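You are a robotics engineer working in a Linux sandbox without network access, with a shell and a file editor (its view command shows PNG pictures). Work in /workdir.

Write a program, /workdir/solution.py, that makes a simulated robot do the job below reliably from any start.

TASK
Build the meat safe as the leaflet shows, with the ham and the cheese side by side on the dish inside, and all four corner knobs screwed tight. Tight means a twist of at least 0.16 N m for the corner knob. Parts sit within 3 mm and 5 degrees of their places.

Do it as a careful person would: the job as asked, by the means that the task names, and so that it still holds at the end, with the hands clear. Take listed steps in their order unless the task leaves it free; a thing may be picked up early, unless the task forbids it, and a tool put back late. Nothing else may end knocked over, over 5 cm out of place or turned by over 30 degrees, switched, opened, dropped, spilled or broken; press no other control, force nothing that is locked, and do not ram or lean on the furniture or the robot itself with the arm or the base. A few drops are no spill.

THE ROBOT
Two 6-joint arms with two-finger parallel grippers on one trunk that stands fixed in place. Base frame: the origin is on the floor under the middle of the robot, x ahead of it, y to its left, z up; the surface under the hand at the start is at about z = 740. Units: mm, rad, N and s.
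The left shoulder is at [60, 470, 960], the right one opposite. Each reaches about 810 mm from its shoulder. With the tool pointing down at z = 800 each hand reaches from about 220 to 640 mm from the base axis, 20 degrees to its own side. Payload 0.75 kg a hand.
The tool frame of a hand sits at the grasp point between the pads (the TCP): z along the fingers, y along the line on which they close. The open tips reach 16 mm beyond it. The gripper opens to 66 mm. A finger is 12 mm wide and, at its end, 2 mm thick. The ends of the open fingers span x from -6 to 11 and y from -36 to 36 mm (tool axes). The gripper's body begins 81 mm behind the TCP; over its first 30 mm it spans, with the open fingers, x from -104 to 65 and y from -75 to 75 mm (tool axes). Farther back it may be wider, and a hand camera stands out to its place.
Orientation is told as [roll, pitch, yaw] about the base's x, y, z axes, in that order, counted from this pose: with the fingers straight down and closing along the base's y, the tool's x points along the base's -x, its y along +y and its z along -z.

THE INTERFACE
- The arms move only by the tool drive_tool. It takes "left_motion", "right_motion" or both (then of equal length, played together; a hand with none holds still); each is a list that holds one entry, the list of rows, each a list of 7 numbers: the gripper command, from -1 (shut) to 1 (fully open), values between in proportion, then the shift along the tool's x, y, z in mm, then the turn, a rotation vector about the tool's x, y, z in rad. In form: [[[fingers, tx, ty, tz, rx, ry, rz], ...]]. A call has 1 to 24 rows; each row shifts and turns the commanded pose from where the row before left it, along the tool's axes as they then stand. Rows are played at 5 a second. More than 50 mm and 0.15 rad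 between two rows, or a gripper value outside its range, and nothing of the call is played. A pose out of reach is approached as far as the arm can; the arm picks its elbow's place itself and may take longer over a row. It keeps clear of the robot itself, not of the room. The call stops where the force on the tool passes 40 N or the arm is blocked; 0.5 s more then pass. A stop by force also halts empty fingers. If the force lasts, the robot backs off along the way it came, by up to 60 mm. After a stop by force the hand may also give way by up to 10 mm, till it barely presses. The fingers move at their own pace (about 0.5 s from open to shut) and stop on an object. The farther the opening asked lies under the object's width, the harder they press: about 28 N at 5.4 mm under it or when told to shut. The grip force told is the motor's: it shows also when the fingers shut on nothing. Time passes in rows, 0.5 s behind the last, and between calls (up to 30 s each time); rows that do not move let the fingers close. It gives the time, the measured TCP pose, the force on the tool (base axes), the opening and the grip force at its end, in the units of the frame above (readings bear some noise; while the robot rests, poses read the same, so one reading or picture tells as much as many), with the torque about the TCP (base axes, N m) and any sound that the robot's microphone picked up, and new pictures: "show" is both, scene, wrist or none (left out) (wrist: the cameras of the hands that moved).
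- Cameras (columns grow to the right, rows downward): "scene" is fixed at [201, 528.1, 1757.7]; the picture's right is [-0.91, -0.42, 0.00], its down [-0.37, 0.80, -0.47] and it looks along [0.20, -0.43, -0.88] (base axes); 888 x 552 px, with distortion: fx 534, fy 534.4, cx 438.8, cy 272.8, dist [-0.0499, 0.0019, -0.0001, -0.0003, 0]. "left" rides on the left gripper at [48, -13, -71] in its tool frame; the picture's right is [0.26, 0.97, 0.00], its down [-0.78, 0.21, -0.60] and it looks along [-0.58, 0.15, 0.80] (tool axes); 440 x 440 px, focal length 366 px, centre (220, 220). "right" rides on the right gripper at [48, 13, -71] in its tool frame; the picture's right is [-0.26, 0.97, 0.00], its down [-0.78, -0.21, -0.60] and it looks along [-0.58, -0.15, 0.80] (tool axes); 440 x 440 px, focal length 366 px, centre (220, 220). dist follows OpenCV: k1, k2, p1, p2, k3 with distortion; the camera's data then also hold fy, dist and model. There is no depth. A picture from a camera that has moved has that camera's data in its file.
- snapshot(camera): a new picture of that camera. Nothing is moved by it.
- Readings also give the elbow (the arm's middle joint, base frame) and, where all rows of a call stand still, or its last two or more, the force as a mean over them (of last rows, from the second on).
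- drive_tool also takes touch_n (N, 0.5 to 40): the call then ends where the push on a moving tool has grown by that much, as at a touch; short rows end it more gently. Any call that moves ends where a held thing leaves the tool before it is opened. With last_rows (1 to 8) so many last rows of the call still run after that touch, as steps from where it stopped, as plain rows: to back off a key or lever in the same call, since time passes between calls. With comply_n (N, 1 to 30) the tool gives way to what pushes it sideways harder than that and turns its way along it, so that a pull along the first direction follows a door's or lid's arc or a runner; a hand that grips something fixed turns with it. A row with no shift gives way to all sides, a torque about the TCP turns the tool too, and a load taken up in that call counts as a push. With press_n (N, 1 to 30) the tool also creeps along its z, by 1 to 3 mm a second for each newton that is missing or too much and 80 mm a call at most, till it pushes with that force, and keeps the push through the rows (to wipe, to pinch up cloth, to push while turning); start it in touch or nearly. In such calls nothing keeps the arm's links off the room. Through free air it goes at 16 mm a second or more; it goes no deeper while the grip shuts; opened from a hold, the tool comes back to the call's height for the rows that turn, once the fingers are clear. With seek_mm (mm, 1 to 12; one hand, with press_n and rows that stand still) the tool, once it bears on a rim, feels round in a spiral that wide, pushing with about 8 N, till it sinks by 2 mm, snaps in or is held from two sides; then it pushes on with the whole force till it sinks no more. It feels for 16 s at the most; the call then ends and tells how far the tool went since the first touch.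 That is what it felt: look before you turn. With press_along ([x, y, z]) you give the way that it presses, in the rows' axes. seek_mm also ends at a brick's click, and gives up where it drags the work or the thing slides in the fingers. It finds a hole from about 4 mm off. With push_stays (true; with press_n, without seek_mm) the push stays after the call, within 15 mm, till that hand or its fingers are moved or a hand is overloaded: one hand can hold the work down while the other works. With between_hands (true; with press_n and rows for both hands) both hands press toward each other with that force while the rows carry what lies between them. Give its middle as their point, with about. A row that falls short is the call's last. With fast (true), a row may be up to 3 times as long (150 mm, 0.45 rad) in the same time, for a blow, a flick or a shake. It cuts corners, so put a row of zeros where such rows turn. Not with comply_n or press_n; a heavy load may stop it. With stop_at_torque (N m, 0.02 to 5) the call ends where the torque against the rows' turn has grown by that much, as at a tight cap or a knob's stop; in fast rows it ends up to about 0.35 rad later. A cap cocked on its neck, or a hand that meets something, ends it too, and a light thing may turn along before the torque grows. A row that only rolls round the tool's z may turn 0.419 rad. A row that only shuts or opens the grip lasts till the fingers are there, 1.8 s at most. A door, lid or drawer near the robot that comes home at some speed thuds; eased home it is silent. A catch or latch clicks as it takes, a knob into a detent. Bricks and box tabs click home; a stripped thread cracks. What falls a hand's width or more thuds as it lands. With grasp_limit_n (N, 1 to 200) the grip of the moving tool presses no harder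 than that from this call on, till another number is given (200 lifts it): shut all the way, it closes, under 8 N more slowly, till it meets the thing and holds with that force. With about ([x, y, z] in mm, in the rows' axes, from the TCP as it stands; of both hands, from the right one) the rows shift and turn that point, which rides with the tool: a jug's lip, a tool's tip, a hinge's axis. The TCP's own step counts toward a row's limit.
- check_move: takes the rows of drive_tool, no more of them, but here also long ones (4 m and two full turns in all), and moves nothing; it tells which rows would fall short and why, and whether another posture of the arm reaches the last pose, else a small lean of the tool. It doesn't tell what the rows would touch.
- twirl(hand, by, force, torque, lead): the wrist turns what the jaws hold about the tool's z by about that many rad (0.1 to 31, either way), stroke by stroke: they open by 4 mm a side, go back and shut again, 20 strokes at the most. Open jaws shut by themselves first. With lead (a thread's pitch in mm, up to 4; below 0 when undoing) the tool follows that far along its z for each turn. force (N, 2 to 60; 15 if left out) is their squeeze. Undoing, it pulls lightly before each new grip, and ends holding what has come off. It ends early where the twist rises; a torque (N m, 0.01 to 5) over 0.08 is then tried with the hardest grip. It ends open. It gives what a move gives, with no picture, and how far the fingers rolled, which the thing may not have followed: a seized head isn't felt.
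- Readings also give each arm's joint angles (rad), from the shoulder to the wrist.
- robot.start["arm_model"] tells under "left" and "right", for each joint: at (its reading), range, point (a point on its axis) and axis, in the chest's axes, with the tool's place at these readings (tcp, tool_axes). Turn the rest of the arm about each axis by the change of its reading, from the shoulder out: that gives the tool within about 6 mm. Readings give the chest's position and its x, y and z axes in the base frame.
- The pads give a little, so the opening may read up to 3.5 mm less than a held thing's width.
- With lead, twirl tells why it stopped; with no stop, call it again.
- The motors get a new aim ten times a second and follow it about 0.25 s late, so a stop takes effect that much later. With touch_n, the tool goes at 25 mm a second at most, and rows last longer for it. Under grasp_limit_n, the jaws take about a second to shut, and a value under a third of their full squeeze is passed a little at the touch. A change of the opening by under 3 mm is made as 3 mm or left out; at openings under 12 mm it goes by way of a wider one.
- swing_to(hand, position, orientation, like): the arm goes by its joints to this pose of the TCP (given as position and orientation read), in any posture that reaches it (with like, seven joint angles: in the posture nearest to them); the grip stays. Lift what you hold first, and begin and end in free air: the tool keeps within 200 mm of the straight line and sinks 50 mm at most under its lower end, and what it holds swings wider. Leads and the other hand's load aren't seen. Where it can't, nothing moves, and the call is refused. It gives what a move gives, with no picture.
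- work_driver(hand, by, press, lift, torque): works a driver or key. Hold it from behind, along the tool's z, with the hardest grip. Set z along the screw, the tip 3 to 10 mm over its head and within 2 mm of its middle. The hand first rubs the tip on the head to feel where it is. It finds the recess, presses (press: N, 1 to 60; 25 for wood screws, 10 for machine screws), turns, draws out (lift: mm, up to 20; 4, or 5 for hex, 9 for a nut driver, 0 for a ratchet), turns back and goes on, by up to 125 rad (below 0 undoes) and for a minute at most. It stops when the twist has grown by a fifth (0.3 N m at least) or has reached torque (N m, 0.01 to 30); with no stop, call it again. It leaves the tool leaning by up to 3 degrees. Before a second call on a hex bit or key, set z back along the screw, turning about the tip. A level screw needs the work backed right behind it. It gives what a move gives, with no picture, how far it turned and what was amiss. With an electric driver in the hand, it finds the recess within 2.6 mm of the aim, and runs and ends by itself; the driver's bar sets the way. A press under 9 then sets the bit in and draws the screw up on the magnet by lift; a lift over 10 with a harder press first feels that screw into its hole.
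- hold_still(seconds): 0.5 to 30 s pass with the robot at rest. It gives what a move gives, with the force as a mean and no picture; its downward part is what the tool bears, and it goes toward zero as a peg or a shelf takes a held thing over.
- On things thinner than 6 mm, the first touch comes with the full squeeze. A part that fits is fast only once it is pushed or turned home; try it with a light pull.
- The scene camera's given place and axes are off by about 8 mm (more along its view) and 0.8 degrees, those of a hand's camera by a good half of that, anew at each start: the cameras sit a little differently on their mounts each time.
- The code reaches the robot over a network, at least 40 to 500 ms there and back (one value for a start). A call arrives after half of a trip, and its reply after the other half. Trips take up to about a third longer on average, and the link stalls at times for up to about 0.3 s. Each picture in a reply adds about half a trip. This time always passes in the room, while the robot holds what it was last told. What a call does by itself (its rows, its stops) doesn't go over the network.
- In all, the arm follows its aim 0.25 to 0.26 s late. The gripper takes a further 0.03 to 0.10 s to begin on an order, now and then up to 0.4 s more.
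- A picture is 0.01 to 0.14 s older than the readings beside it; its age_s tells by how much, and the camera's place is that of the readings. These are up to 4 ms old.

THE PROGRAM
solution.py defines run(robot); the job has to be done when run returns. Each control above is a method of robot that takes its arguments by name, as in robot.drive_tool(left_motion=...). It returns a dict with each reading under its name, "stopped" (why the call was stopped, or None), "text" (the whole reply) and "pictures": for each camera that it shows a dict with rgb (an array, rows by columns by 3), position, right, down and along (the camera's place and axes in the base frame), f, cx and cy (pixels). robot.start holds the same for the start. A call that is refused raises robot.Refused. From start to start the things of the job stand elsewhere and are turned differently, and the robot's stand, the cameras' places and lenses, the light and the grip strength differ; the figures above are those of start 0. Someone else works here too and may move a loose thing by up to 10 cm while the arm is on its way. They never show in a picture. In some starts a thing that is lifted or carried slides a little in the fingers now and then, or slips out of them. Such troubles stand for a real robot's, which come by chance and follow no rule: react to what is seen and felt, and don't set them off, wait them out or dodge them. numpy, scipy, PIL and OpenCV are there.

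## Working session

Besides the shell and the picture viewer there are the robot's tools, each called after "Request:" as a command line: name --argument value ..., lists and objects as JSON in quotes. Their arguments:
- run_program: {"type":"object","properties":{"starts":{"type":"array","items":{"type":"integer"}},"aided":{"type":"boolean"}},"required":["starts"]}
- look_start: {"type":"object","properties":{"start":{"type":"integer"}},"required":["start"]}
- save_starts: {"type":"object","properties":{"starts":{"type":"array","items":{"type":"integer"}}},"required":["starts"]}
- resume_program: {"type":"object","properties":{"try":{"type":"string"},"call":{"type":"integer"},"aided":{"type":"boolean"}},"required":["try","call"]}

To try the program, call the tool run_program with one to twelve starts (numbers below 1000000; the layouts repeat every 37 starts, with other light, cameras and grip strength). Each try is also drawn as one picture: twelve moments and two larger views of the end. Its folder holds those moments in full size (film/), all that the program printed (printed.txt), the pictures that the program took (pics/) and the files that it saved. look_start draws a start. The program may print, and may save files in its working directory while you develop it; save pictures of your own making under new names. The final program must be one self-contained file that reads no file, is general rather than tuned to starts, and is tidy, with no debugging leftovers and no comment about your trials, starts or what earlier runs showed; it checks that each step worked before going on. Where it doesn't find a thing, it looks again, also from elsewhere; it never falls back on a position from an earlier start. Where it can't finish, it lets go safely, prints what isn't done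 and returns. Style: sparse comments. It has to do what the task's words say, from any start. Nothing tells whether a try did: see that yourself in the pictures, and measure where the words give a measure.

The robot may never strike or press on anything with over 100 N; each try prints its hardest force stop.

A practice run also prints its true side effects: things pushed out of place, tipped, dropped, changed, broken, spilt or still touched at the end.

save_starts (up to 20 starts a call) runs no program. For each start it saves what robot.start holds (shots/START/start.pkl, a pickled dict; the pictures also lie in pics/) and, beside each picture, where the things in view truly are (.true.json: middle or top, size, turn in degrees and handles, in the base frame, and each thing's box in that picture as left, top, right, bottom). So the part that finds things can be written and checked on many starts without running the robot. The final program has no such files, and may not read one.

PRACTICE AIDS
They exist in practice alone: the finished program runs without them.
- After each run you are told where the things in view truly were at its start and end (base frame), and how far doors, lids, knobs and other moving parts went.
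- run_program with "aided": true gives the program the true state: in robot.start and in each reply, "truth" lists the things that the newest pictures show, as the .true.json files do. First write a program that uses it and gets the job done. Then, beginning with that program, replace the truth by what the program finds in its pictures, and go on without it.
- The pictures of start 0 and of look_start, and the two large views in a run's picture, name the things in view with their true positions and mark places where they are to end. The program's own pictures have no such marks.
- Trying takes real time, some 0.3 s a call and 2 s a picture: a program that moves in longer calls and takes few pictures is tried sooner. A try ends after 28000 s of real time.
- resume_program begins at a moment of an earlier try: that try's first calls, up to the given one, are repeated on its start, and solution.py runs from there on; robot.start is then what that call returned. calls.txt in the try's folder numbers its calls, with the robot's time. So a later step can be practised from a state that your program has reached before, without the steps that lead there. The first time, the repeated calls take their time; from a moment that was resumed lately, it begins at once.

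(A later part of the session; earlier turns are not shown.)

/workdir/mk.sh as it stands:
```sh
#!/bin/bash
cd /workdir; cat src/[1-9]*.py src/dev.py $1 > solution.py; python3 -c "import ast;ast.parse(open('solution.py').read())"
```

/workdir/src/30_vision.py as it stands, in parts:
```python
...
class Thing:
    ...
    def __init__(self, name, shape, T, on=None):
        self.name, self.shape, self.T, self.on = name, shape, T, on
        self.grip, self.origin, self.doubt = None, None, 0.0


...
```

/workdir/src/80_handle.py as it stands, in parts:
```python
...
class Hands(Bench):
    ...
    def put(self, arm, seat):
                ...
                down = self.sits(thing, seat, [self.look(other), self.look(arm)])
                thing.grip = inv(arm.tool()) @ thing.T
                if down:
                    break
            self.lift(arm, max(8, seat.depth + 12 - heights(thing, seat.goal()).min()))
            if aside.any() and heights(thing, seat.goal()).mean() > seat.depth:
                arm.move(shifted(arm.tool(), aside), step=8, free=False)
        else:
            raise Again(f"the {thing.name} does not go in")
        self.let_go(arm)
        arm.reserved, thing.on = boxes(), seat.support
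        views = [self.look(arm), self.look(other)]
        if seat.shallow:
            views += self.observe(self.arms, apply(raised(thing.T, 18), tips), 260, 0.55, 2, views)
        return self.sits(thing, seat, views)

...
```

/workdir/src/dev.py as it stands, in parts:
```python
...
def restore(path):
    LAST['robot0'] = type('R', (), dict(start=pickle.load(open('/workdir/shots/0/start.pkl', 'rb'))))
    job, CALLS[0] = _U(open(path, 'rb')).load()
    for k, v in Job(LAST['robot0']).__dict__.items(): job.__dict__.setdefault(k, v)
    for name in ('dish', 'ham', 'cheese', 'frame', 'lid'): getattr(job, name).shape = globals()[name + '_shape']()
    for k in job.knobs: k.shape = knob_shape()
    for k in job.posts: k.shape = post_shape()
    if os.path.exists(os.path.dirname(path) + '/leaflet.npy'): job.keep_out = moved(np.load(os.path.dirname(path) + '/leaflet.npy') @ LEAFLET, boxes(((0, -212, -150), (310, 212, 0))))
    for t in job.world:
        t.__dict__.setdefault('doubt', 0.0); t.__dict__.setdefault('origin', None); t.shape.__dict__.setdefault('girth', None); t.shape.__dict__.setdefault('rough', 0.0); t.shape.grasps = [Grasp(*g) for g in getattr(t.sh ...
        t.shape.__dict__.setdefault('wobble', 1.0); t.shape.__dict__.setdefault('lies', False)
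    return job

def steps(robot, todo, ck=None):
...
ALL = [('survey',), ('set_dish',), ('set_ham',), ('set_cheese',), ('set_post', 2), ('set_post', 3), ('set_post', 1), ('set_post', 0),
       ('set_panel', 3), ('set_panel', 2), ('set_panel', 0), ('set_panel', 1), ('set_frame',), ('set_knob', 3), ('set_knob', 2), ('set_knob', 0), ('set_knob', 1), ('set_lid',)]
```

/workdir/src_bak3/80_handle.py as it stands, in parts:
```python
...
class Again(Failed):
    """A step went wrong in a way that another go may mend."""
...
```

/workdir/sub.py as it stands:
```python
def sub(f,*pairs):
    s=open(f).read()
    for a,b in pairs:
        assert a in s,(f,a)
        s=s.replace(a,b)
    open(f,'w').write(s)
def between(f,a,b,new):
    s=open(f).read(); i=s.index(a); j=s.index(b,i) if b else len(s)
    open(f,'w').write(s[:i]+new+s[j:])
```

```bash
cd /workdir; cat > ed1.py <<'EOF'
from sub import *
sub('src/30_vision.py', ("        self.grip, self.origin, self.doubt = None, None, 0.0\n", "        self.grip, self.origin, self.doubt, self.balks = None, None, 0.0, 0\n"))
sub('src/80_handle.py', ('''            raise Again(f"the {thing.name} does not go in")
''', '''            thing.balks += 1
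            raise (Again if thing.balks < 4 else Failed)(f"the {thing.name} does not go in")
'''))
sub('src/dev.py', ("t.__dict__.setdefault('doubt', 0.0);", "t.__dict__.setdefault('doubt', 0.0); t.__dict__.setdefault('balks', 0);"))
EOF
python3 ed1.py; cat > exp19.py <<'EOF'

def run(robot):
    steps(robot, ALL[:4])
EOF
./mk.sh exp19.py
```

```text
(no output)
```

Request:
run_program --starts '[0,7,17,21,26,27,35,32,15,2,13,31]'

```text
start 0: the program ran to its end; ended at 606 s after 279 calls; force stops 0; side effects: none; picture: runs/045_start0/film.png
truly, at the start (base frame, mm): safe base middle [375.0, 69.0, 754.0], turned -88.0 degrees; larder dish middle [608.0, 68.0, 749.0], turned -82.0 degrees; piece of ham middle [635.0, -78.0, 759.0], turned -5.0 degrees; small cheese middle [608.0, -222.0, 758.0], turned -171.0 degrees; corner post middle [359.0, 231.0, 829.0], turned -90.0 degrees; corner post middle [419.0, 231.0, 829.0], turned -180.0 degrees; corner post middle [479.0, 231.0, 829.0], turned -90.0 degrees; corner post middle [539.0, 231.0, 829.0], turned 0.0 degrees; long mesh panel middle [435.0, 438.0, 810.0], turned 2.0 degrees; short mesh panel middle [437.0, 390.0, 810.0], turned 2.0 degrees; long mesh panel middle [439.0, 342.0, 810.0], turned 2.0 degrees; short mesh panel middle [441.0, 294.0, 810.0], turned 2.0 degrees; top frame middle [383.0, -214.0, 746.0], turned -98.0 degrees; mesh lid middle [621.0, -412.0, 759.0], turned 39.0 degrees; corner knob middle [346.0, -374.0, 750.0], turned 147.0 degrees; corner knob middle [277.0, -401.0, 750.0], turned -40.0 degrees
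truly, at the end (base frame, mm): safe base middle [375.0, 69.0, 754.0], turned -88.0 degrees; larder dish middle [374.0, 69.0, 774.0], turned -88.0 degrees; piece of ham middle [374.0, 103.0, 788.0], turned 91.0 degrees; small cheese middle [376.0, 35.0, 787.0], turned -98.0 degrees; corner post middle [359.0, 231.0, 829.0], turned -90.0 degrees; corner post middle [419.0, 231.0, 829.0], turned -180.0 degrees; corner post middle [479.0, 231.0, 829.0], turned -90.0 degrees; corner post middle [539.0, 231.0, 829.0], turned 0.0 degrees; long mesh panel middle [435.0, 438.0, 810.0], turned 2.0 degrees; short mesh panel middle [437.0, 390.0, 810.0], turned 2.0 degrees; short mesh panel middle [441.0, 294.0, 810.0], turned 2.0 degrees; top frame middle [383.0, -214.0, 746.0], turned -98.0 degrees; mesh lid middle [621.0, -412.0, 759.0], turned 39.0 degrees; corner knob middle [346.0, -374.0, 750.0], turned 147.0 degrees; corner knob middle [277.0, -401.0, 750.0], turned -40.0 degrees; corner knob middle [469.0, -385.0, 750.0], turned 67.0 degrees
DONE calls 279

start 7: the program ran to its end; ended at 705 s after 297 calls; force stops 0; side effects: none; picture: runs/045_start7/film.png
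truly, at the start (base frame, mm): safe base middle [401.0, 52.0, 754.0], turned -85.0 degrees; larder dish middle [598.0, 95.0, 749.0], turned -92.0 degrees; piece of ham middle [635.0, -54.0, 759.0], turned -7.0 degrees; small cheese middle [601.0, -185.0, 758.0], turned 158.0 degrees; corner post middle [345.0, 229.0, 829.0], turned -93.0 degrees; corner post middle [405.0, 225.0, 829.0], turned 177.0 degrees; corner post middle [465.0, 222.0, 829.0], turned -93.0 degrees; corner post middle [525.0, 218.0, 829.0], turned -3.0 degrees; long mesh panel middle [398.0, 446.0, 810.0], turned -25.0 degrees; short mesh panel middle [377.0, 403.0, 810.0], turned -25.0 degrees; long mesh panel middle [357.0, 360.0, 810.0], turned -25.0 degrees; short mesh panel middle [336.0, 316.0, 810.0], turned -25.0 degrees; top frame middle [397.0, -227.0, 746.0], turned -105.0 degrees; mesh lid middle [721.0, -390.0, 759.0], turned 82.0 degrees; corner knob middle [396.0, -448.0, 750.0], turned 78.0 degrees; corner knob middle [551.0, -513.0, 750.0], turned -87.0 degrees
truly, at the end (base frame, mm): safe base middle [401.0, 52.0, 754.0], turned -85.0 degrees; larder dish middle [401.0, 52.0, 774.0], turned 95.0 degrees; piece of ham middle [398.0, 86.0, 788.0], turned -87.0 degrees; small cheese middle [403.0, 17.0, 787.0], turned -134.0 degrees; corner post middle [345.0, 229.0, 829.0], turned -93.0 degrees; corner post middle [405.0, 225.0, 829.0], turned 177.0 degrees; corner post middle [465.0, 222.0, 829.0], turned -93.0 degrees; corner post middle [525.0, 218.0, 829.0], turned -3.0 degrees; long mesh panel middle [398.0, 446.0, 810.0], turned -25.0 degrees; short mesh panel middle [377.0, 403.0, 810.0], turned -25.0 degrees; long mesh panel middle [357.0, 360.0, 810.0], turned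 -25.0 degrees; short mesh panel middle [336.0, 316.0, 810.0], turned -25.0 degrees; top frame middle [397.0, -227.0, 746.0], turned -105.0 degrees; mesh lid middle [721.0, -390.0, 759.0], turned 82.0 degrees; corner knob middle [396.0, -448.0, 750.0], turned 78.0 degrees; corner knob middle [551.0, -513.0, 750.0], turned -87.0 degrees
DONE calls 297

start 17: the program ran to its end; ended at 746 s after 371 calls; force stops 0; side effects: none; picture: runs/045_start17/film.png
truly, at the start (base frame, mm): safe base middle [431.0, 105.0, 754.0], turned -83.0 degrees; larder dish middle [629.0, 106.0, 749.0], turned -87.0 degrees; piece of ham middle [662.0, -39.0, 759.0], turned 16.0 degrees; small cheese middle [571.0, -80.0, 758.0], turned -86.0 degrees; corner post middle [455.0, 300.0, 829.0], turned -87.0 degrees; corner post middle [515.0, 303.0, 829.0], turned -177.0 degrees; corner post middle [575.0, 306.0, 829.0], turned -87.0 degrees; corner post middle [635.0, 309.0, 829.0], turned 3.0 degrees; long mesh panel middle [491.0, 538.0, 810.0], turned -4.0 degrees; short mesh panel middle [488.0, 490.0, 810.0], turned -4.0 degrees; long mesh panel middle [484.0, 442.0, 810.0], turned -4.0 degrees; short mesh panel middle [480.0, 394.0, 810.0], turned -4.0 degrees; top frame middle [422.0, -167.0, 746.0], turned -96.0 degrees; mesh lid middle [708.0, -283.0, 759.0], turned -110.0 degrees; corner knob middle [440.0, -382.0, 750.0], turned 160.0 degrees; corner knob middle [411.0, -457.0, 750.0], turned -32.0 degrees
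truly, at the end (base frame, mm): safe base middle [430.0, 106.0, 754.0], turned -84.0 degrees; larder dish middle [429.0, 107.0, 774.0], turned -84.0 degrees; piece of ham middle [427.0, 140.0, 788.0], turned 97.0 degrees; small cheese middle [434.0, 70.0, 787.0], turned 105.0 degrees; corner post middle [455.0, 300.0, 829.0], turned -87.0 degrees; corner post middle [515.0, 303.0, 829.0], turned -177.0 degrees; corner post middle [575.0, 306.0, 829.0], turned -87.0 degrees; corner post middle [635.0, 309.0, 829.0], turned 3.0 degrees; long mesh panel middle [491.0, 538.0, 810.0], turned -4.0 degrees; short mesh panel middle [488.0, 490.0, 810.0], turned -4.0 degrees; long mesh panel middle [484.0, 442.0, 810.0], turned -4.0 degrees; short mesh panel middle [480.0, 394.0, 810.0], turned -4.0 degrees; top frame middle [424.0, -164.0, 746.0], turned -96.0 degrees; mesh lid middle [708.0, -283.0, 759.0], turned -110.0 degrees; corner knob middle [440.0, -382.0, 750.0], turned 160.0 degrees; corner knob middle [411.0, -457.0, 750.0], turned -32.0 degrees
DONE calls 371

start 21: the program ran to its end; ended at 893 s after 384 calls; force stops 0; side effects: none; picture: runs/045_start21/film.png
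truly, at the start (base frame, mm): safe base middle [380.0, 57.0, 754.0], turned -101.0 degrees; larder dish middle [604.0, 62.0, 749.0], turned 9.0 degrees; piece of ham middle [634.0, -83.0, 759.0], turned -14.0 degrees; small cheese middle [570.0, -243.0, 758.0], turned -168.0 degrees; corner post middle [335.0, 228.0, 829.0], turned -90.0 degrees; corner post middle [395.0, 228.0, 829.0], turned -180.0 degrees; corner post middle [455.0, 228.0, 829.0], turned -90.0 degrees; corner post middle [515.0, 228.0, 829.0], turned 0.0 degrees; long mesh panel middle [364.0, 444.0, 810.0], turned -8.0 degrees; short mesh panel middle [357.0, 397.0, 810.0], turned -8.0 degrees; long mesh panel middle [350.0, 349.0, 810.0], turned -8.0 degrees; short mesh panel middle [343.0, 301.0, 810.0], turned -8.0 degrees; top frame middle [392.0, -220.0, 746.0], turned -98.0 degrees; mesh lid middle [732.0, -320.0, 759.0], turned -135.0 degrees; corner knob middle [300.0, -403.0, 750.0], turned 109.0 degrees; corner knob middle [351.0, -488.0, 750.0], turned 121.0 degrees
truly, at the end (base frame, mm): safe base middle [380.0, 57.0, 754.0], turned -101.0 degrees; larder dish middle [379.0, 57.0, 774.0], turned -101.0 degrees; piece of ham middle [386.0, 89.0, 788.0], turned 79.0 degrees; small cheese middle [374.0, 21.0, 787.0], turned 147.0 degrees; corner post middle [335.0, 228.0, 829.0], turned -90.0 degrees; corner post middle [395.0, 228.0, 829.0], turned -180.0 degrees; corner post middle [455.0, 228.0, 829.0], turned -90.0 degrees; corner post middle [515.0, 228.0, 829.0], turned 0.0 degrees; long mesh panel middle [364.0, 444.0, 810.0], turned -8.0 degrees; short mesh panel middle [357.0, 397.0, 810.0], turned -8.0 degrees; long mesh panel middle [350.0, 349.0, 810.0], turned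 -8.0 degrees; short mesh panel middle [343.0, 301.0, 810.0], turned -8.0 degrees; top frame middle [392.0, -220.0, 746.0], turned -98.0 degrees; mesh lid middle [732.0, -320.0, 759.0], turned -135.0 degrees; corner knob middle [300.0, -403.0, 750.0], turned 109.0 degrees; corner knob middle [351.0, -488.0, 750.0], turned 121.0 degrees
DONE calls 384

start 26: the program ran to its end; ended at 691 s after 284 calls; force stops 0; side effects: none; picture: runs/045_start26/film.png
truly, at the start (base frame, mm): safe base middle [379.0, 90.0, 754.0], turned -86.0 degrees; larder dish middle [560.0, 118.0, 749.0], turned -90.0 degrees; piece of ham middle [577.0, -83.0, 759.0], turned -164.0 degrees; small cheese middle [697.0, -140.0, 758.0], turned 162.0 degrees; corner post middle [308.0, 257.0, 829.0], turned -90.0 degrees; corner post middle [368.0, 257.0, 829.0], turned -180.0 degrees; corner post middle [428.0, 257.0, 829.0], turned -90.0 degrees; corner post middle [488.0, 258.0, 829.0], turned 0.0 degrees; long mesh panel middle [440.0, 507.0, 810.0], turned -7.0 degrees; short mesh panel middle [434.0, 460.0, 810.0], turned -7.0 degrees; long mesh panel middle [428.0, 412.0, 810.0], turned -7.0 degrees; short mesh panel middle [422.0, 365.0, 810.0], turned -7.0 degrees; top frame middle [405.0, -171.0, 746.0], turned -93.0 degrees; mesh lid middle [749.0, -307.0, 759.0], turned 4.0 degrees; corner knob middle [380.0, -339.0, 750.0], turned -85.0 degrees; corner knob middle [304.0, -430.0, 750.0], turned -53.0 degrees
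truly, at the end (base frame, mm): safe base middle [379.0, 90.0, 754.0], turned -87.0 degrees; larder dish middle [380.0, 89.0, 774.0], turned 93.0 degrees; piece of ham middle [377.0, 125.0, 788.0], turned -86.0 degrees; small cheese middle [380.0, 54.0, 787.0], turned -110.0 degrees; corner post middle [308.0, 257.0, 829.0], turned -90.0 degrees; corner post middle [368.0, 257.0, 829.0], turned -180.0 degrees; corner post middle [428.0, 257.0, 829.0], turned -90.0 degrees; corner post middle [488.0, 258.0, 829.0], turned 0.0 degrees; long mesh panel middle [440.0, 507.0, 810.0], turned -7.0 degrees; short mesh panel middle [434.0, 460.0, 810.0], turned -7.0 degrees; long mesh panel middle [428.0, 412.0, 810.0], turned -7.0 degrees; short mesh panel middle [422.0, 365.0, 810.0], turned -7.0 degrees; top frame middle [405.0, -171.0, 746.0], turned -93.0 degrees; mesh lid middle [749.0, -307.0, 759.0], turned 4.0 degrees; corner knob middle [380.0, -339.0, 750.0], turned -85.0 degrees; corner knob middle [304.0, -430.0, 750.0], turned -53.0 degrees
DONE calls 284

start 27: the program ran to its end; ended at 706 s after 347 calls; force stops 0; side effects: none; picture: runs/045_start27/film.png
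truly, at the start (base frame, mm): safe base middle [404.0, 55.0, 754.0], turned -92.0 degrees; larder dish middle [587.0, 83.0, 749.0], turned -103.0 degrees; piece of ham middle [580.0, -77.0, 759.0], turned 129.0 degrees; small cheese middle [551.0, -247.0, 758.0], turned -145.0 degrees; corner post middle [358.0, 250.0, 829.0], turned -85.0 degrees; corner post middle [418.0, 255.0, 829.0], turned -175.0 degrees; corner post middle [477.0, 260.0, 829.0], turned -85.0 degrees; corner post middle [537.0, 264.0, 829.0], turned 5.0 degrees; long mesh panel middle [459.0, 481.0, 810.0], turned 25.0 degrees; short mesh panel middle [480.0, 438.0, 810.0], turned 25.0 degrees; long mesh panel middle [500.0, 394.0, 810.0], turned 25.0 degrees; short mesh panel middle [521.0, 351.0, 810.0], turned 25.0 degrees; top frame middle [391.0, -215.0, 746.0], turned -88.0 degrees; mesh lid middle [708.0, -304.0, 759.0], turned 159.0 degrees; corner knob middle [315.0, -379.0, 750.0], turned -49.0 degrees; corner knob middle [301.0, -458.0, 750.0], turned 132.0 degrees
truly, at the end (base frame, mm): safe base middle [404.0, 55.0, 754.0], turned -92.0 degrees; larder dish middle [403.0, 56.0, 774.0], turned 88.0 degrees; piece of ham middle [405.0, 90.0, 788.0], turned 92.0 degrees; small cheese middle [402.0, 20.0, 787.0], turned -31.0 degrees; corner post middle [477.0, 260.0, 829.0], turned -85.0 degrees; corner post middle [537.0, 264.0, 829.0], turned 5.0 degrees; long mesh panel middle [459.0, 481.0, 810.0], turned 25.0 degrees; short mesh panel middle [480.0, 438.0, 810.0], turned 25.0 degrees; long mesh panel middle [500.0, 394.0, 810.0], turned 25.0 degrees; short mesh panel middle [521.0, 351.0, 810.0], turned 25.0 degrees; top frame middle [391.0, -215.0, 746.0], turned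 -88.0 degrees; mesh lid middle [708.0, -304.0, 759.0], turned 159.0 degrees; corner knob middle [315.0, -379.0, 750.0], turned -49.0 degrees; corner knob middle [301.0, -458.0, 750.0], turned 132.0 degrees; corner knob middle [514.0, -411.0, 750.0], turned -77.0 degrees; corner knob middle [572.0, -456.0, 750.0], turned -37.0 degrees
DONE calls 347

start 35: the program ran to its end; ended at 505 s after 233 calls; force stops 0; side effects: none; picture: runs/045_start35/film.png
truly, at the start (base frame, mm): safe base middle [402.0, 16.0, 754.0], turned -88.0 degrees; larder dish middle [599.0, 58.0, 749.0], turned -95.0 degrees; piece of ham middle [634.0, -138.0, 759.0], turned -142.0 degrees; small cheese middle [553.0, -268.0, 758.0], turned -144.0 degrees; corner post middle [307.0, 194.0, 829.0], turned -95.0 degrees; corner post middle [367.0, 189.0, 829.0], turned 175.0 degrees; corner post middle [426.0, 184.0, 829.0], turned -95.0 degrees; corner post middle [486.0, 180.0, 829.0], turned -5.0 degrees; long mesh panel middle [475.0, 434.0, 810.0], turned -18.0 degrees; short mesh panel middle [460.0, 388.0, 810.0], turned -18.0 degrees; long mesh panel middle [445.0, 343.0, 810.0], turned -18.0 degrees; short mesh panel middle [431.0, 297.0, 810.0], turned -18.0 degrees; top frame middle [397.0, -263.0, 746.0], turned -96.0 degrees; mesh lid middle [740.0, -346.0, 759.0], turned -86.0 degrees; corner knob middle [277.0, -482.0, 750.0], turned 74.0 degrees; corner knob middle [428.0, -475.0, 750.0], turned -65.0 degrees
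truly, at the end (base frame, mm): safe base middle [402.0, 16.0, 754.0], turned -88.0 degrees; larder dish middle [401.0, 17.0, 774.0], turned -88.0 degrees; piece of ham middle [402.0, 53.0, 788.0], turned -89.0 degrees; small cheese middle [404.0, -18.0, 787.0], turned -123.0 degrees; corner post middle [307.0, 194.0, 829.0], turned -95.0 degrees; corner post middle [367.0, 189.0, 829.0], turned 175.0 degrees; corner post middle [426.0, 184.0, 829.0], turned -95.0 degrees; corner post middle [486.0, 180.0, 829.0], turned -5.0 degrees; long mesh panel middle [475.0, 434.0, 810.0], turned -18.0 degrees; short mesh panel middle [460.0, 388.0, 810.0], turned -18.0 degrees; long mesh panel middle [445.0, 343.0, 810.0], turned -18.0 degrees; short mesh panel middle [431.0, 297.0, 810.0], turned -18.0 degrees; top frame middle [397.0, -263.0, 746.0], turned -96.0 degrees; mesh lid middle [740.0, -346.0, 759.0], turned -86.0 degrees; corner knob middle [277.0, -482.0, 750.0], turned 74.0 degrees; corner knob middle [428.0, -475.0, 750.0], turned -65.0 degrees
DONE calls 233

start 32: the program ran to its end; ended at 502 s after 253 calls; force stops 0; side effects: none; picture: runs/045_start32/film.png
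truly, at the start (base frame, mm): safe base middle [431.0, 19.0, 754.0], turned -91.0 degrees; larder dish middle [595.0, 52.0, 749.0], turned -91.0 degrees; piece of ham middle [616.0, -166.0, 759.0], turned 17.0 degrees; small cheese middle [640.0, -293.0, 758.0], turned 141.0 degrees; corner post middle [385.0, 178.0, 829.0], turned -90.0 degrees; corner post middle [445.0, 178.0, 829.0], turned -180.0 degrees; corner post middle [505.0, 178.0, 829.0], turned -90.0 degrees; corner post middle [565.0, 178.0, 829.0], turned 0.0 degrees; long mesh panel middle [568.0, 396.0, 810.0], turned -17.0 degrees; short mesh panel middle [554.0, 350.0, 810.0], turned -17.0 degrees; long mesh panel middle [541.0, 304.0, 810.0], turned -17.0 degrees; short mesh panel middle [527.0, 258.0, 810.0], turned -17.0 degrees; top frame middle [430.0, -270.0, 746.0], turned -94.0 degrees; mesh lid middle [751.0, -441.0, 759.0], turned -99.0 degrees; corner knob middle [369.0, -438.0, 750.0], turned -153.0 degrees; corner knob middle [496.0, -434.0, 750.0], turned 33.0 degrees
truly, at the end (base frame, mm): safe base middle [431.0, 19.0, 754.0], turned -91.0 degrees; larder dish middle [430.0, 19.0, 774.0], turned -91.0 degrees; piece of ham middle [431.0, 54.0, 788.0], turned 88.0 degrees; small cheese middle [431.0, -16.0, 787.0], turned -152.0 degrees; corner post middle [385.0, 178.0, 829.0], turned -90.0 degrees; corner post middle [445.0, 178.0, 829.0], turned -180.0 degrees; corner post middle [505.0, 178.0, 829.0], turned -90.0 degrees; corner post middle [565.0, 178.0, 829.0], turned 0.0 degrees; long mesh panel middle [568.0, 396.0, 810.0], turned -17.0 degrees; short mesh panel middle [554.0, 350.0, 810.0], turned -17.0 degrees; long mesh panel middle [541.0, 304.0, 810.0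], turned -17.0 degrees; top frame middle [430.0, -270.0, 746.0], turned -94.0 degrees; mesh lid middle [751.0, -441.0, 759.0], turned -99.0 degrees; corner knob middle [369.0, -438.0, 750.0], turned -153.0 degrees; corner knob middle [438.0, -528.0, 750.0], turned 15.0 degrees; corner knob middle [496.0, -434.0, 750.0], turned 33.0 degrees
DONE calls 253

start 15: the program ran to its end; ended at 575 s after 296 calls; force stops 0; side effects: none; picture: runs/045_start15/film.png
truly, at the start (base frame, mm): safe base middle [413.0, 53.0, 754.0], turned -96.0 degrees; larder dish middle [635.0, 75.0, 749.0], turned -98.0 degrees; piece of ham middle [666.0, -100.0, 759.0], turned 130.0 degrees; small cheese middle [623.0, -212.0, 758.0], turned -103.0 degrees; corner post middle [383.0, 231.0, 829.0], turned -86.0 degrees; corner post middle [443.0, 235.0, 829.0], turned -176.0 degrees; corner post middle [503.0, 239.0, 829.0], turned -86.0 degrees; corner post middle [563.0, 243.0, 829.0], turned 4.0 degrees; long mesh panel middle [466.0, 458.0, 810.0], turned -25.0 degrees; short mesh panel middle [445.0, 414.0, 810.0], turned -25.0 degrees; long mesh panel middle [425.0, 371.0, 810.0], turned -25.0 degrees; short mesh panel middle [404.0, 327.0, 810.0], turned -25.0 degrees; top frame middle [453.0, -225.0, 746.0], turned -89.0 degrees; mesh lid middle [782.0, -327.0, 759.0], turned -113.0 degrees; corner knob middle [372.0, -444.0, 750.0], turned -49.0 degrees; corner knob middle [471.0, -454.0, 750.0], turned -114.0 degrees
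truly, at the end (base frame, mm): safe base middle [412.0, 53.0, 754.0], turned -96.0 degrees; larder dish middle [412.0, 54.0, 774.0], turned -96.0 degrees; piece of ham middle [415.0, 86.0, 788.0], turned 84.0 degrees; small cheese middle [407.0, 18.0, 787.0], turned -50.0 degrees; corner post middle [383.0, 231.0, 829.0], turned -86.0 degrees; corner post middle [443.0, 235.0, 829.0], turned -176.0 degrees; corner post middle [503.0, 239.0, 829.0], turned -86.0 degrees; corner post middle [563.0, 243.0, 829.0], turned 4.0 degrees; long mesh panel middle [466.0, 458.0, 810.0], turned -25.0 degrees; short mesh panel middle [445.0, 414.0, 810.0], turned -25.0 degrees; long mesh panel middle [425.0, 371.0, 810.0], turned -25.0 degrees; short mesh panel middle [404.0, 327.0, 810.0], turned -25.0 degrees; top frame middle [453.0, -225.0, 746.0], turned -89.0 degrees; mesh lid middle [782.0, -327.0, 759.0], turned -113.0 degrees; corner knob middle [372.0, -444.0, 750.0], turned -49.0 degrees; corner knob middle [471.0, -454.0, 750.0], turned -114.0 degrees
DONE calls 296

start 2: the program ran to its end; ended at 688 s after 333 calls; force stops 0; side effects: none; picture: runs/045_start2/film.png
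truly, at the start (base frame, mm): safe base middle [369.0, 53.0, 754.0], turned -100.0 degrees; larder dish middle [578.0, 103.0, 749.0], turned -68.0 degrees; piece of ham middle [574.0, -55.0, 759.0], turned 26.0 degrees; small cheese middle [601.0, -147.0, 758.0], turned 5.0 degrees; corner post middle [342.0, 248.0, 829.0], turned -94.0 degrees; corner post middle [402.0, 243.0, 829.0], turned 176.0 degrees; corner post middle [462.0, 239.0, 829.0], turned -94.0 degrees; corner post middle [522.0, 235.0, 829.0], turned -4.0 degrees; long mesh panel middle [444.0, 465.0, 810.0], turned -20.0 degrees; short mesh panel middle [428.0, 420.0, 810.0], turned -20.0 degrees; long mesh panel middle [412.0, 375.0, 810.0], turned -20.0 degrees; short mesh panel middle [396.0, 330.0, 810.0], turned -20.0 degrees; top frame middle [420.0, -233.0, 746.0], turned -91.0 degrees; mesh lid middle [747.0, -336.0, 759.0], turned 100.0 degrees; corner knob middle [367.0, -415.0, 750.0], turned 41.0 degrees; corner knob middle [313.0, -428.0, 750.0], turned 30.0 degrees
truly, at the end (base frame, mm): safe base middle [369.0, 53.0, 754.0], turned -100.0 degrees; larder dish middle [369.0, 54.0, 774.0], turned -100.0 degrees; piece of ham middle [376.0, 87.0, 788.0], turned -100.0 degrees; small cheese middle [363.0, 18.0, 787.0], turned 105.0 degrees; corner post middle [342.0, 248.0, 829.0], turned -94.0 degrees; corner post middle [402.0, 243.0, 829.0], turned 176.0 degrees; corner post middle [462.0, 239.0, 829.0], turned -94.0 degrees; corner post middle [522.0, 235.0, 829.0], turned -4.0 degrees; long mesh panel middle [444.0, 465.0, 810.0], turned -20.0 degrees; short mesh panel middle [428.0, 420.0, 810.0], turned -20.0 degrees; long mesh panel middle [412.0, 375.0, 810.0],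 turned -20.0 degrees; short mesh panel middle [396.0, 330.0, 810.0], turned -20.0 degrees; top frame middle [420.0, -233.0, 746.0], turned -91.0 degrees; mesh lid middle [747.0, -336.0, 759.0], turned 100.0 degrees; corner knob middle [367.0, -415.0, 750.0], turned 41.0 degrees; corner knob middle [313.0, -428.0, 750.0], turned 30.0 degrees
DONE calls 333

start 13: the program ran to its end; ended at 552 s after 270 calls; force stops 0; side effects: none; picture: runs/045_start13/film.png
truly, at the start (base frame, mm): safe base middle [362.0, 60.0, 754.0], turned -89.0 degrees; larder dish middle [530.0, 72.0, 749.0], turned -99.0 degrees; piece of ham middle [532.0, -121.0, 759.0], turned -71.0 degrees; small cheese middle [649.0, -197.0, 758.0], turned -100.0 degrees; corner post middle [356.0, 244.0, 829.0], turned -98.0 degrees; corner post middle [415.0, 236.0, 829.0], turned 172.0 degrees; corner post middle [475.0, 228.0, 829.0], turned -98.0 degrees; corner post middle [534.0, 220.0, 829.0], turned -8.0 degrees; long mesh panel middle [476.0, 460.0, 810.0], turned 6.0 degrees; short mesh panel middle [481.0, 412.0, 810.0], turned 6.0 degrees; long mesh panel middle [487.0, 365.0, 810.0], turned 6.0 degrees; short mesh panel middle [492.0, 317.0, 810.0], turned 6.0 degrees; top frame middle [384.0, -273.0, 746.0], turned -176.0 degrees; mesh lid middle [688.0, -341.0, 759.0], turned 6.0 degrees; corner knob middle [420.0, -447.0, 750.0], turned 17.0 degrees; corner knob middle [367.0, -555.0, 750.0], turned -150.0 degrees
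truly, at the end (base frame, mm): safe base middle [362.0, 60.0, 754.0], turned -89.0 degrees; larder dish middle [363.0, 60.0, 774.0], turned 91.0 degrees; piece of ham middle [362.0, 97.0, 788.0], turned -90.0 degrees; small cheese middle [362.0, 25.0, 787.0], turned -11.0 degrees; corner post middle [356.0, 244.0, 829.0], turned -98.0 degrees; corner post middle [415.0, 236.0, 829.0], turned 172.0 degrees; corner post middle [475.0, 228.0, 829.0], turned -98.0 degrees; corner post middle [534.0, 220.0, 829.0], turned -8.0 degrees; long mesh panel middle [476.0, 460.0, 810.0], turned 6.0 degrees; short mesh panel middle [481.0, 412.0, 810.0], turned 6.0 degrees; long mesh panel middle [487.0, 365.0, 810.0], turned 6.0 degrees; short mesh panel middle [492.0, 317.0, 810.0], turned 6.0 degrees; top frame middle [384.0, -273.0, 746.0], turned -176.0 degrees; mesh lid middle [688.0, -341.0, 759.0], turned 6.0 degrees; corner knob middle [420.0, -447.0, 750.0], turned 17.0 degrees; corner knob middle [367.0, -555.0, 750.0], turned -150.0 degrees
DONE calls 270

start 31: the program ran to its end; ended at 860 s after 368 calls; force stops 0; side effects: none; picture: runs/045_start31/film.png
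truly, at the start (base frame, mm): safe base middle [461.0, 71.0, 754.0], turned -90.0 degrees; larder dish middle [628.0, 100.0, 749.0], turned -92.0 degrees; piece of ham middle [687.0, -108.0, 759.0], turned 6.0 degrees; small cheese middle [642.0, -210.0, 758.0], turned -1.0 degrees; corner post middle [385.0, 228.0, 829.0], turned -90.0 degrees; corner post middle [445.0, 228.0, 829.0], turned -180.0 degrees; corner post middle [505.0, 228.0, 829.0], turned -90.0 degrees; corner post middle [565.0, 228.0, 829.0], turned 0.0 degrees; long mesh panel middle [544.0, 443.0, 810.0], turned 26.0 degrees; short mesh panel middle [565.0, 400.0, 810.0], turned 26.0 degrees; long mesh panel middle [586.0, 357.0, 810.0], turned 26.0 degrees; short mesh panel middle [608.0, 314.0, 810.0], turned 26.0 degrees; top frame middle [452.0, -210.0, 746.0], turned -76.0 degrees; mesh lid middle [688.0, -418.0, 759.0], turned 115.0 degrees; corner knob middle [357.0, -400.0, 750.0], turned 134.0 degrees; corner knob middle [464.0, -374.0, 750.0], turned -69.0 degrees
truly, at the end (base frame, mm): safe base middle [461.0, 71.0, 754.0], turned -90.0 degrees; larder dish middle [460.0, 72.0, 774.0], turned -90.0 degrees; piece of ham middle [461.0, 106.0, 788.0], turned -91.0 degrees; small cheese middle [461.0, 35.0, 787.0], turned 77.0 degrees; corner post middle [385.0, 228.0, 829.0], turned -90.0 degrees; corner post middle [445.0, 228.0, 829.0], turned -180.0 degrees; corner post middle [505.0, 228.0, 829.0], turned -90.0 degrees; corner post middle [565.0, 228.0, 829.0], turned 0.0 degrees; long mesh panel middle [544.0, 443.0, 810.0], turned 26.0 degrees; short mesh panel middle [565.0, 400.0, 810.0], turned 26.0 degrees; long mesh panel middle [586.0, 357.0, 810.0], turned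 26.0 degrees; short mesh panel middle [608.0, 314.0, 810.0], turned 26.0 degrees; top frame middle [453.0, -212.0, 746.0], turned -76.0 degrees; mesh lid middle [688.0, -418.0, 759.0], turned 115.0 degrees; corner knob middle [357.0, -400.0, 750.0], turned 134.0 degrees; corner knob middle [464.0, -374.0, 750.0], turned -69.0 degrees
DONE calls 368
```

```bash
cd /workdir; for s in 0 7 17 21 26 27 35 32 15 2 13 31; do echo "== $s"; grep -E "PLAN|TROUBLE|DRAG|SWEEP|STOP|sits|located" runs/045_start$s/log.txt | cut -c1-150 | sed 's/ lean 0.0//g; s/   */ /g' | awk '/sits/{s=$0; next} {print}' ; done
```

```text
== 0
PLAN dish left 2.3 tilt 20 [23.75 48.5 23. ] to [ 0. 0. -3.] yaw 0.0 call 100
PLAN ham right 7.2 tilt 36 [-2.45 0. 31.55] lean to [-15. 0. 0.] yaw -57.3 call 141
 DRAG [642.3 -76.2 739.1] yaw -4.9 [ 571.9 -123.8 739.1] yaw -4.9
 located ham [ 572.5 -120. 739.9] yaw -7.4
PLAN ham right 4.1 tilt 20 [ 0. 0. 29.] to [-15. 0. 0.] yaw -122.7 call 163
PLAN ham left 0.6 tilt 11 [ 0. 0. 29.] to [35. 0. 0.] yaw 0.0 call 201
PLAN cheese right 0.2 tilt 20 [ 0. 0. 27.] to [-35.5 0. 0. ] yaw -22.5 call 238
== 7
PLAN dish left 2.1 tilt 11 [ 0. 48.5 23. ] lean to [ 0. 0. -3.] yaw 0.0 call 100
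PLAN dish left 0.5 tilt 0 [ 0. -48.5 23. ] to [ 0. 0. -3.] yaw 180.0 call 144
PLAN ham right 7.9 tilt 36 [-2.45 0. 31.55] lean to [-15. 0. 0.] yaw -57.3 call 192
 DRAG [633.1 -55. 738.8] yaw -7.6 [584.5 -90.2 738.8] yaw -24.8
 located ham [588.1 -84.4 740. ] yaw -24.5
PLAN ham right 2.9 tilt 34 [ 0. 0. 29.] to [35. 0. 0.] yaw 180.0 call 214
PLAN cheese right 0.2 tilt 20 [ 0. 0. 27.] to [-35.5 0. 0. ] yaw -22.5 call 253
== 17
PLAN dish left 2.4 tilt 28 [ 0. 48.5 23. ] to [ 0. 0. -3.] yaw 0.0 call 92
PLAN cheese right 0.5 tilt 28 [ 0. 0. 27.] to [ 427. -163.9 740. ] yaw 106.3 call 140
SWEEP IN [-56.3 -71.3 7. ] tilt 0.8 [543.8 68.6 800.6] yaw 17.2 lean 18.9 [606.8 2.7 800.6] yaw -8.0 lean 18.9 [ 676.1 -135.4 740. ] yaw -8.0 le
PLAN top frame right 1.4 tilt 46 [-54.94 -71.48 7.27] to [ 428.2 -162.5 751.6] yaw 83.8 call 201
 located ham [ 676.1 -130.9 739.9] yaw -7.5
PLAN ham right 7.5 tilt 41 [-2.45 0. 31.4 ] lean to [-15. 0. 0.] yaw -151.4 call 232
 DRAG [ 675.5 -134.1 740.3] yaw -7.5 [ 594.3 -109. 740.3] yaw -7.5
 located ham [ 597.7 -103.6 740. ] yaw -8.7
PLAN ham right 4.6 tilt 34 [ 0. 0. 29.] to [-15. 0. 0.] yaw -151.4 call 255
PLAN ham left 0.4 tilt 0 [ 0. 0. 29.] to [35. 0. 0.] yaw 0.0 call 291
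PLAN cheese right 0.6 tilt 28 [ 0. 0. 27.] to [-35.5 0. 0. ] yaw 90.0 call 328
== 21
PLAN dish left 1.9 tilt 28 [ 0. 48.5 23. ] to [ 0. 0. -3.] yaw 180.0 call 99
 STOP 115 drive_tool stopped in row 6 (left hand): the held thing left the tool; the commanded pose is now the measured one
TROUBLE left arm stopped: stopped in row 6 (left hand): the held thing left the tool; the commanded pose is now the measured one
 located dish [598. 78.3 739.9] yaw 10.7
PLAN dish left 1.8 tilt 20 [ 0. 48.5 23. ] to [ 0. 0. -3.] yaw 180.0 call 123
PLAN dish left 0.5 tilt 0 [ 0. -48.5 23. ] to [ 0. 0. -3.] yaw 180.0 call 164
PLAN ham right 6.0 tilt 34 [-0.99 0. 28.93] lean to [-15. 0. 0.] yaw -57.3 call 209
 DRAG [631.6 -82.6 737.8] yaw -15.1 [548.2 -99.1 737.8] yaw -15.1
 located ham [539.6 -99.9 740. ] yaw -18.8
PLAN ham right 3.9 tilt 20 [ 0. 0. 29.] to [-15. 0. 0.] yaw -122.7 call 231
PLAN ham left 0.6 tilt 11 [ 0. 0. 29.] to [35. 0. 0.] yaw 0.0 call 268
PLAN cheese right 0.1 tilt 11 [ 0. 0. 27.] to [-35.5 0. 0. ] yaw -135.0 call 304
PLAN cheese left 0.2 tilt 11 [ 0. 0. 27.] to [-35.5 0. 0. ] yaw -135.0 call 341
== 26
PLAN dish left 0.7 tilt 0 [ 0. 48.5 23. ] to [ 0. 0. -3.] yaw 180.0 call 97
PLAN ham right 6.4 tilt 22 [ 1.82 -0. 29.88] lean to [-15. 0. 0.] yaw 57.3 call 141
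 DRAG [580.1 -81.1 738.3] yaw -163.2 [ 549.9 -132.9 738.3] yaw 179.6
 located ham [ 548.1 -132.2 740. ] yaw 179.7
PLAN ham right 4.1 tilt 20 [ 0. 0. 29.] to [-15. 0. 0.] yaw 57.3 call 161
PLAN ham left 0.7 tilt 11 [ 0. 0. 29.] to [35. 0. 0.] yaw 180.0 call 200
PLAN cheese right 2.9 tilt 46 [ 0. 0. 27.] to [-35.5 0. 0. ] yaw 0.0 call 238
== 27
PLAN dish left 1.5 tilt 11 [ 0. 48.5 23. ] to [ 0. 0. -3.] yaw 0.0 call 94
PLAN dish left 0.5 tilt 0 [ 0. 48.5 23. ] to [ 0. 0. -3.] yaw 0.0 call 148
 refind dish [53] share 0.42 of 12 TROUBLE the dish is not where it was
PLAN dish left 0.5 tilt 0 [ 0. -48.5 23. ] to [ 0. 0. -3.] yaw 180.0 call 159
PLAN ham right 3.4 tilt 30 [-1.82 0. 29.98] lean to [35. 0. 0.] yaw 0.0 call 198
PLAN ham right 0.7 tilt 27 [-2.76 -7.52 34.07] to [35. 0. 0.] yaw 0.0 call 212
PLAN cheese right 0.1 tilt 11 [ 0. 0. 27.] to [-35.5 0. 0. ] yaw 22.5 call 239
PLAN cheese left 0.3 tilt 11 [ 0. 0. 27.] to [-35.5 0. 0. ] yaw 22.5 call 296
== 35
PLAN dish left 3.5 tilt 0 [ 0. 48.5 23. ] lean to [ 0. 0. -3.] yaw 0.0 call 89
PLAN ham right 3.0 tilt 16 [ 2.45 -0. 31.22] lean to [35. 0. 0.] yaw 180.0 call 132
 DRAG [ 637.4 -145.8 740.4] yaw -142.7 [ 563.3 -187.4 740.4] yaw -142.7
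 located ham [ 567.2 -187.1 740. ] yaw -141.9
PLAN ham right 1.6 tilt 20 [ 0. 0. 29.] to [35. 0. 0.] yaw 180.0 call 154
PLAN cheese right 0.1 tilt 11 [ 0. 0. 27.] to [-35.5 0. 0. ] yaw -67.5 call 189
== 32
PLAN dish left 2.7 tilt 11 [ 0. 48.5 23. ] lean to [ 0. 0. -3.] yaw 0.0 call 94
PLAN ham right 3.4 tilt 16 [-2.45 0. 31.22] lean to [35. 0. 0.] yaw 0.0 call 135
 DRAG [ 616.7 -154.3 741.1] yaw 18.2 [ 580.1 -201.8 741.1] yaw 18.2
 located ham [ 579.5 -203.3 740. ] yaw 19.0
PLAN ham right 2.7 tilt 29 [-0.99 0. 28.93] lean to [35. 0. 0.] yaw 0.0 call 157
PLAN ham right 0.8 tilt 31 [-1.03 6.31 32.3 ] to [35. 0. 0.] yaw 0.0 call 172
PLAN cheese right 0.2 tilt 20 [ 0. 0. 27.] to [-35.5 0. 0. ] yaw -22.5 call 197
== 15
PLAN dish left 3.2 tilt 11 [ 0. 48.5 23. ] lean to [ 0. 0. -3.] yaw 0.0 call 96
PLAN ham right 7.2 tilt 35 [ 1.82 -0. 29.92] lean to [-15. 0. 0.] yaw 122.7 call 143
 DRAG [ 664.9 -107.1 739. ] yaw 130.4 [ 605.5 -115.5 739. ] yaw 130.4
 located ham [ 605.8 -116.9 740. ] yaw 127.7
PLAN ham right 4.2 tilt 28 [ 0. 0. 29.] to [-15. 0. 0.] yaw 28.6 call 165
PLAN ham left 0.5 tilt 11 [ 0. 0. 29.] to [35. 0. 0.] yaw 0.0 call 200
PLAN cheese right 0.2 tilt 20 [ 0. 0. 27.] to [-35.5 0. 0. ] yaw -22.5 call 240
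== 2
PLAN dish left 1.1 tilt 11 [ 0. 48.5 23. ] to [ 0. 0. -3.] yaw 0.0 call 100
PLAN ham right 3.7 tilt 16 [-2.45 0. 31.22] lean to [35. 0. 0.] yaw 0.0 call 145
 DRAG [571. -56.4 739.2] yaw 25.6 [513.3 -73. 739.2] yaw 8.4
 located ham [514.7 -75.6 740. ] yaw 9.6
PLAN ham right 3.0 tilt 16 [-2.45 0. 31.22] lean to [35. 0. 0.] yaw 0.0 call 167
PLAN ham right 0.6 tilt 18 [-3.12 2.35 43.1 ] to [35. 0. 0.] yaw 0.0 call 182
 try 0 TROUBLE the right arm cannot reach [370. 85. 821.]
PLAN ham right 3.5 tilt 19 [-0.51 1.45 43.71] to [-15. 0. 0.] yaw 57.3 call 192
PLAN ham left 0.5 tilt 0 [ 0. 0. 29.] to [35. 0. 0.] yaw 180.0 call 214
PLAN cheese right 0.2 tilt 20 [ 0. 0. 27.] to [-35.5 0. 0. ] yaw 22.5 call 248
PLAN cheese right 0.3 tilt 11 [ 0. 0. 27.] to [-35.5 0. 0. ] yaw 22.5 call 289
== 13
PLAN dish left 1.0 tilt 0 [23.75 48.5 23. ] to [ 0. 0. -3.] yaw 180.0 call 93
PLAN ham right 3.2 tilt 16 [ 2.45 -0. 31.22] lean to [35. 0. 0.] yaw 180.0 call 135
PLAN ham right 0.3 tilt 21 [ 4.11 -0.67 38.69] to [35. 0. 0.] yaw 180.0 call 149
PLAN cheese right 0.6 tilt 28 [ 0. 0. 27.] to [-35.5 0. 0. ] yaw -22.5 call 173
PLAN cheese right 0.3 tilt 11 [ 0. 0. 27.] to [-35.5 0. 0. ] yaw -22.5 call 213
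== 31
PLAN dish left 2.7 tilt 11 [ 0. 48.5 23. ] lean to [ 0. 0. -3.] yaw 0.0 call 93
PLAN cheese right 0.5 tilt 20 [ 0. 0. 27.] to [ 455. -207.5 740. ] yaw 104.0 call 137
SWEEP IN [28.15 71.3 7. ] tilt 0.8 [585.8 17.9 800.6] yaw -172.3 lean 18.9 [ 623.4 -105.8 800.6] yaw 170.6 lean 18.9 [ 689.2 -245.5 740. ] yaw -
PLAN top frame right 1.5 tilt 46 [26.31 71.25 6.78] to [ 455.1 -210.2 751.5] yaw 104.1 call 199
 located ham [ 690.3 -244.1 740. ] yaw -8.3
PLAN ham right 7.0 tilt 35 [-1.82 0. 29.92] lean to [-15. 0. 0.] yaw -151.4 call 223
 DRAG [ 688.2 -247.9 740.6] yaw -9.4 [ 612.1 -210.1 740.6] yaw -9.4
 located ham [ 613.3 -210.7 740. ] yaw -11.0
PLAN ham right 4.5 tilt 34 [ 0. 0. 29.] to [-15. 0. 0.] yaw -151.4 call 245
PLAN ham left 0.7 tilt 11 [ 0. 0. 29.] to [35. 0. 0.] yaw 180.0 call 283
PLAN cheese right 0.5 tilt 28 [ 0. 0. 27.] to [-35.5 0. 0. ] yaw -22.5 call 322
```

```bash
cd /workdir; for s in 0 7 17 21 26 27 35 32 15 2 13 31; do echo "== $s $(grep -E "PLAN|sits" runs/045_start$s/log.txt | sed -E 's/.*PLAN (\w+).*/|\1/; s/.*across ([0-9.]+) up (-?[0-9.]+) turn ([0-9.]+)/\1,\2,\3/' | tr '\n' ' ')"; done; ls runs/045_start0; cat runs/045_start0/printed.txt | tail -5 | cut -c1-300
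```

```text
== 0 |dish 0.8,-0.5,0.1 |ham |ham 1.8,0.6,0.4 2.2,-0.7,0.2 |ham 1.1,0.3,0.5 0.9,0.1,0.6 |cheese 1.9,0.4,0.1 1.9,0.6,0.2 
== 7 |dish 4.2,3.7,1.3 |dish 0.3,-0.6,0.2 |ham |ham 1.1,0.2,0.5 0.9,0.6,1.0 |cheese 1.3,0.6,0.5 1.8,0.5,0.6 
== 17 |dish 1.2,-0.3,0.1 |cheese 0.2,0.2,0.4 1.5,0.6,0.5 |top 1.8,0.6,0.2 2.0,0.1,0.1 |ham |ham 1.5,-0.5,0.4 2.6,-0.4,0.6 |ham 0.2,-1.0,0.4 0.8,-0.6,1.2 |cheese 0.6,0.2,0.0 0.7,-0.2,0.0 
== 21 |dish |dish 0.3,6.7,4.2 |dish 1.0,-0.3,0.3 |ham |ham 1.3,-0.8,0.7 1.4,0.3,1.0 |ham 1.3,-0.8,0.9 1.5,-0.7,0.4 |cheese 2.2,1.2,0.3 3.2,0.4,0.3 |cheese 1.0,0.2,0.3 0.8,1.8,0.4 
== 26 |dish 1.2,-0.4,0.2 |ham |ham 1.5,-1.4,0.7 3.3,0.2,1.4 |ham 0.4,-0.1,0.5 0.5,0.1,1.1 |cheese 2.3,-1.1,0.1 0.7,0.4,0.1 
== 27 |dish 10.7,4.7,1.4 |dish |dish 1.2,-0.3,0.2 |ham |ham 1.8,0.3,1.0 1.4,-0.2,1.8 |cheese 4.0,0.1,0.3 2.3,0.3,0.4 2.6,0.4,0.4 |cheese 3.4,-0.9,0.2 0.9,-0.5,0.7 0.7,-0.4,0.8 
== 35 |dish 1.2,-0.4,0.3 |ham |ham 1.7,-0.3,0.2 2.0,0.0,0.5 |cheese 2.0,0.1,0.4 2.5,0.6,0.4 
== 32 |dish 0.9,-0.4,0.2 |ham |ham |ham 1.6,-0.6,0.3 1.5,-0.3,0.5 |cheese 3.2,1.3,0.9 1.7,0.7,0.4 2.0,0.8,0.4 
== 15 |dish 0.6,-0.6,0.1 |ham |ham 2.3,-0.6,1.3 2.2,-0.7,0.9 |ham 0.7,-0.9,0.4 0.8,-0.7,0.6 |cheese 2.7,-0.6,0.4 1.5,-0.3,0.4 1.4,0.1,0.3 
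== 2 |dish 0.9,-0.5,0.2 |ham |ham |ham |ham 0.5,0.6,0.7 0.8,2.0,1.0 |ham 0.4,0.3,0.2 1.5,0.4,0.9 |cheese 0.7,-0.4,0.1 3.2,-0.0,0.2 |cheese 1.4,0.2,0.1 1.1,-0.1,0.1 
== 13 |dish 0.8,-0.2,0.1 |ham |ham 1.3,-0.4,0.5 1.7,-0.2,0.5 |cheese 1.4,0.5,0.4 2.8,0.2,0.4 |cheese 2.6,-0.0,0.4 0.1,-0.2,0.1 1.1,0.4,0.1 
== 31 |dish 0.8,-0.1,0.5 |cheese 0.6,0.5,0.1 0.9,0.7,0.2 |top 0.8,0.7,0.1 1.0,0.4,0.2 |ham |ham 1.5,0.6,0.7 1.2,-0.2,0.3 |ham 1.0,0.7,0.8 0.8,-0.1,0.5 |cheese 1.1,0.3,0.2 0.5,0.5,0.1 
calls.txt
ck_set_cheese.pkl
ck_set_dish.pkl
ck_set_ham.pkl
ck_survey.pkl
film
film.png
log.txt
pics
printed.txt
servo.pkl
solution.py
views.pkl
DONE calls 279
```

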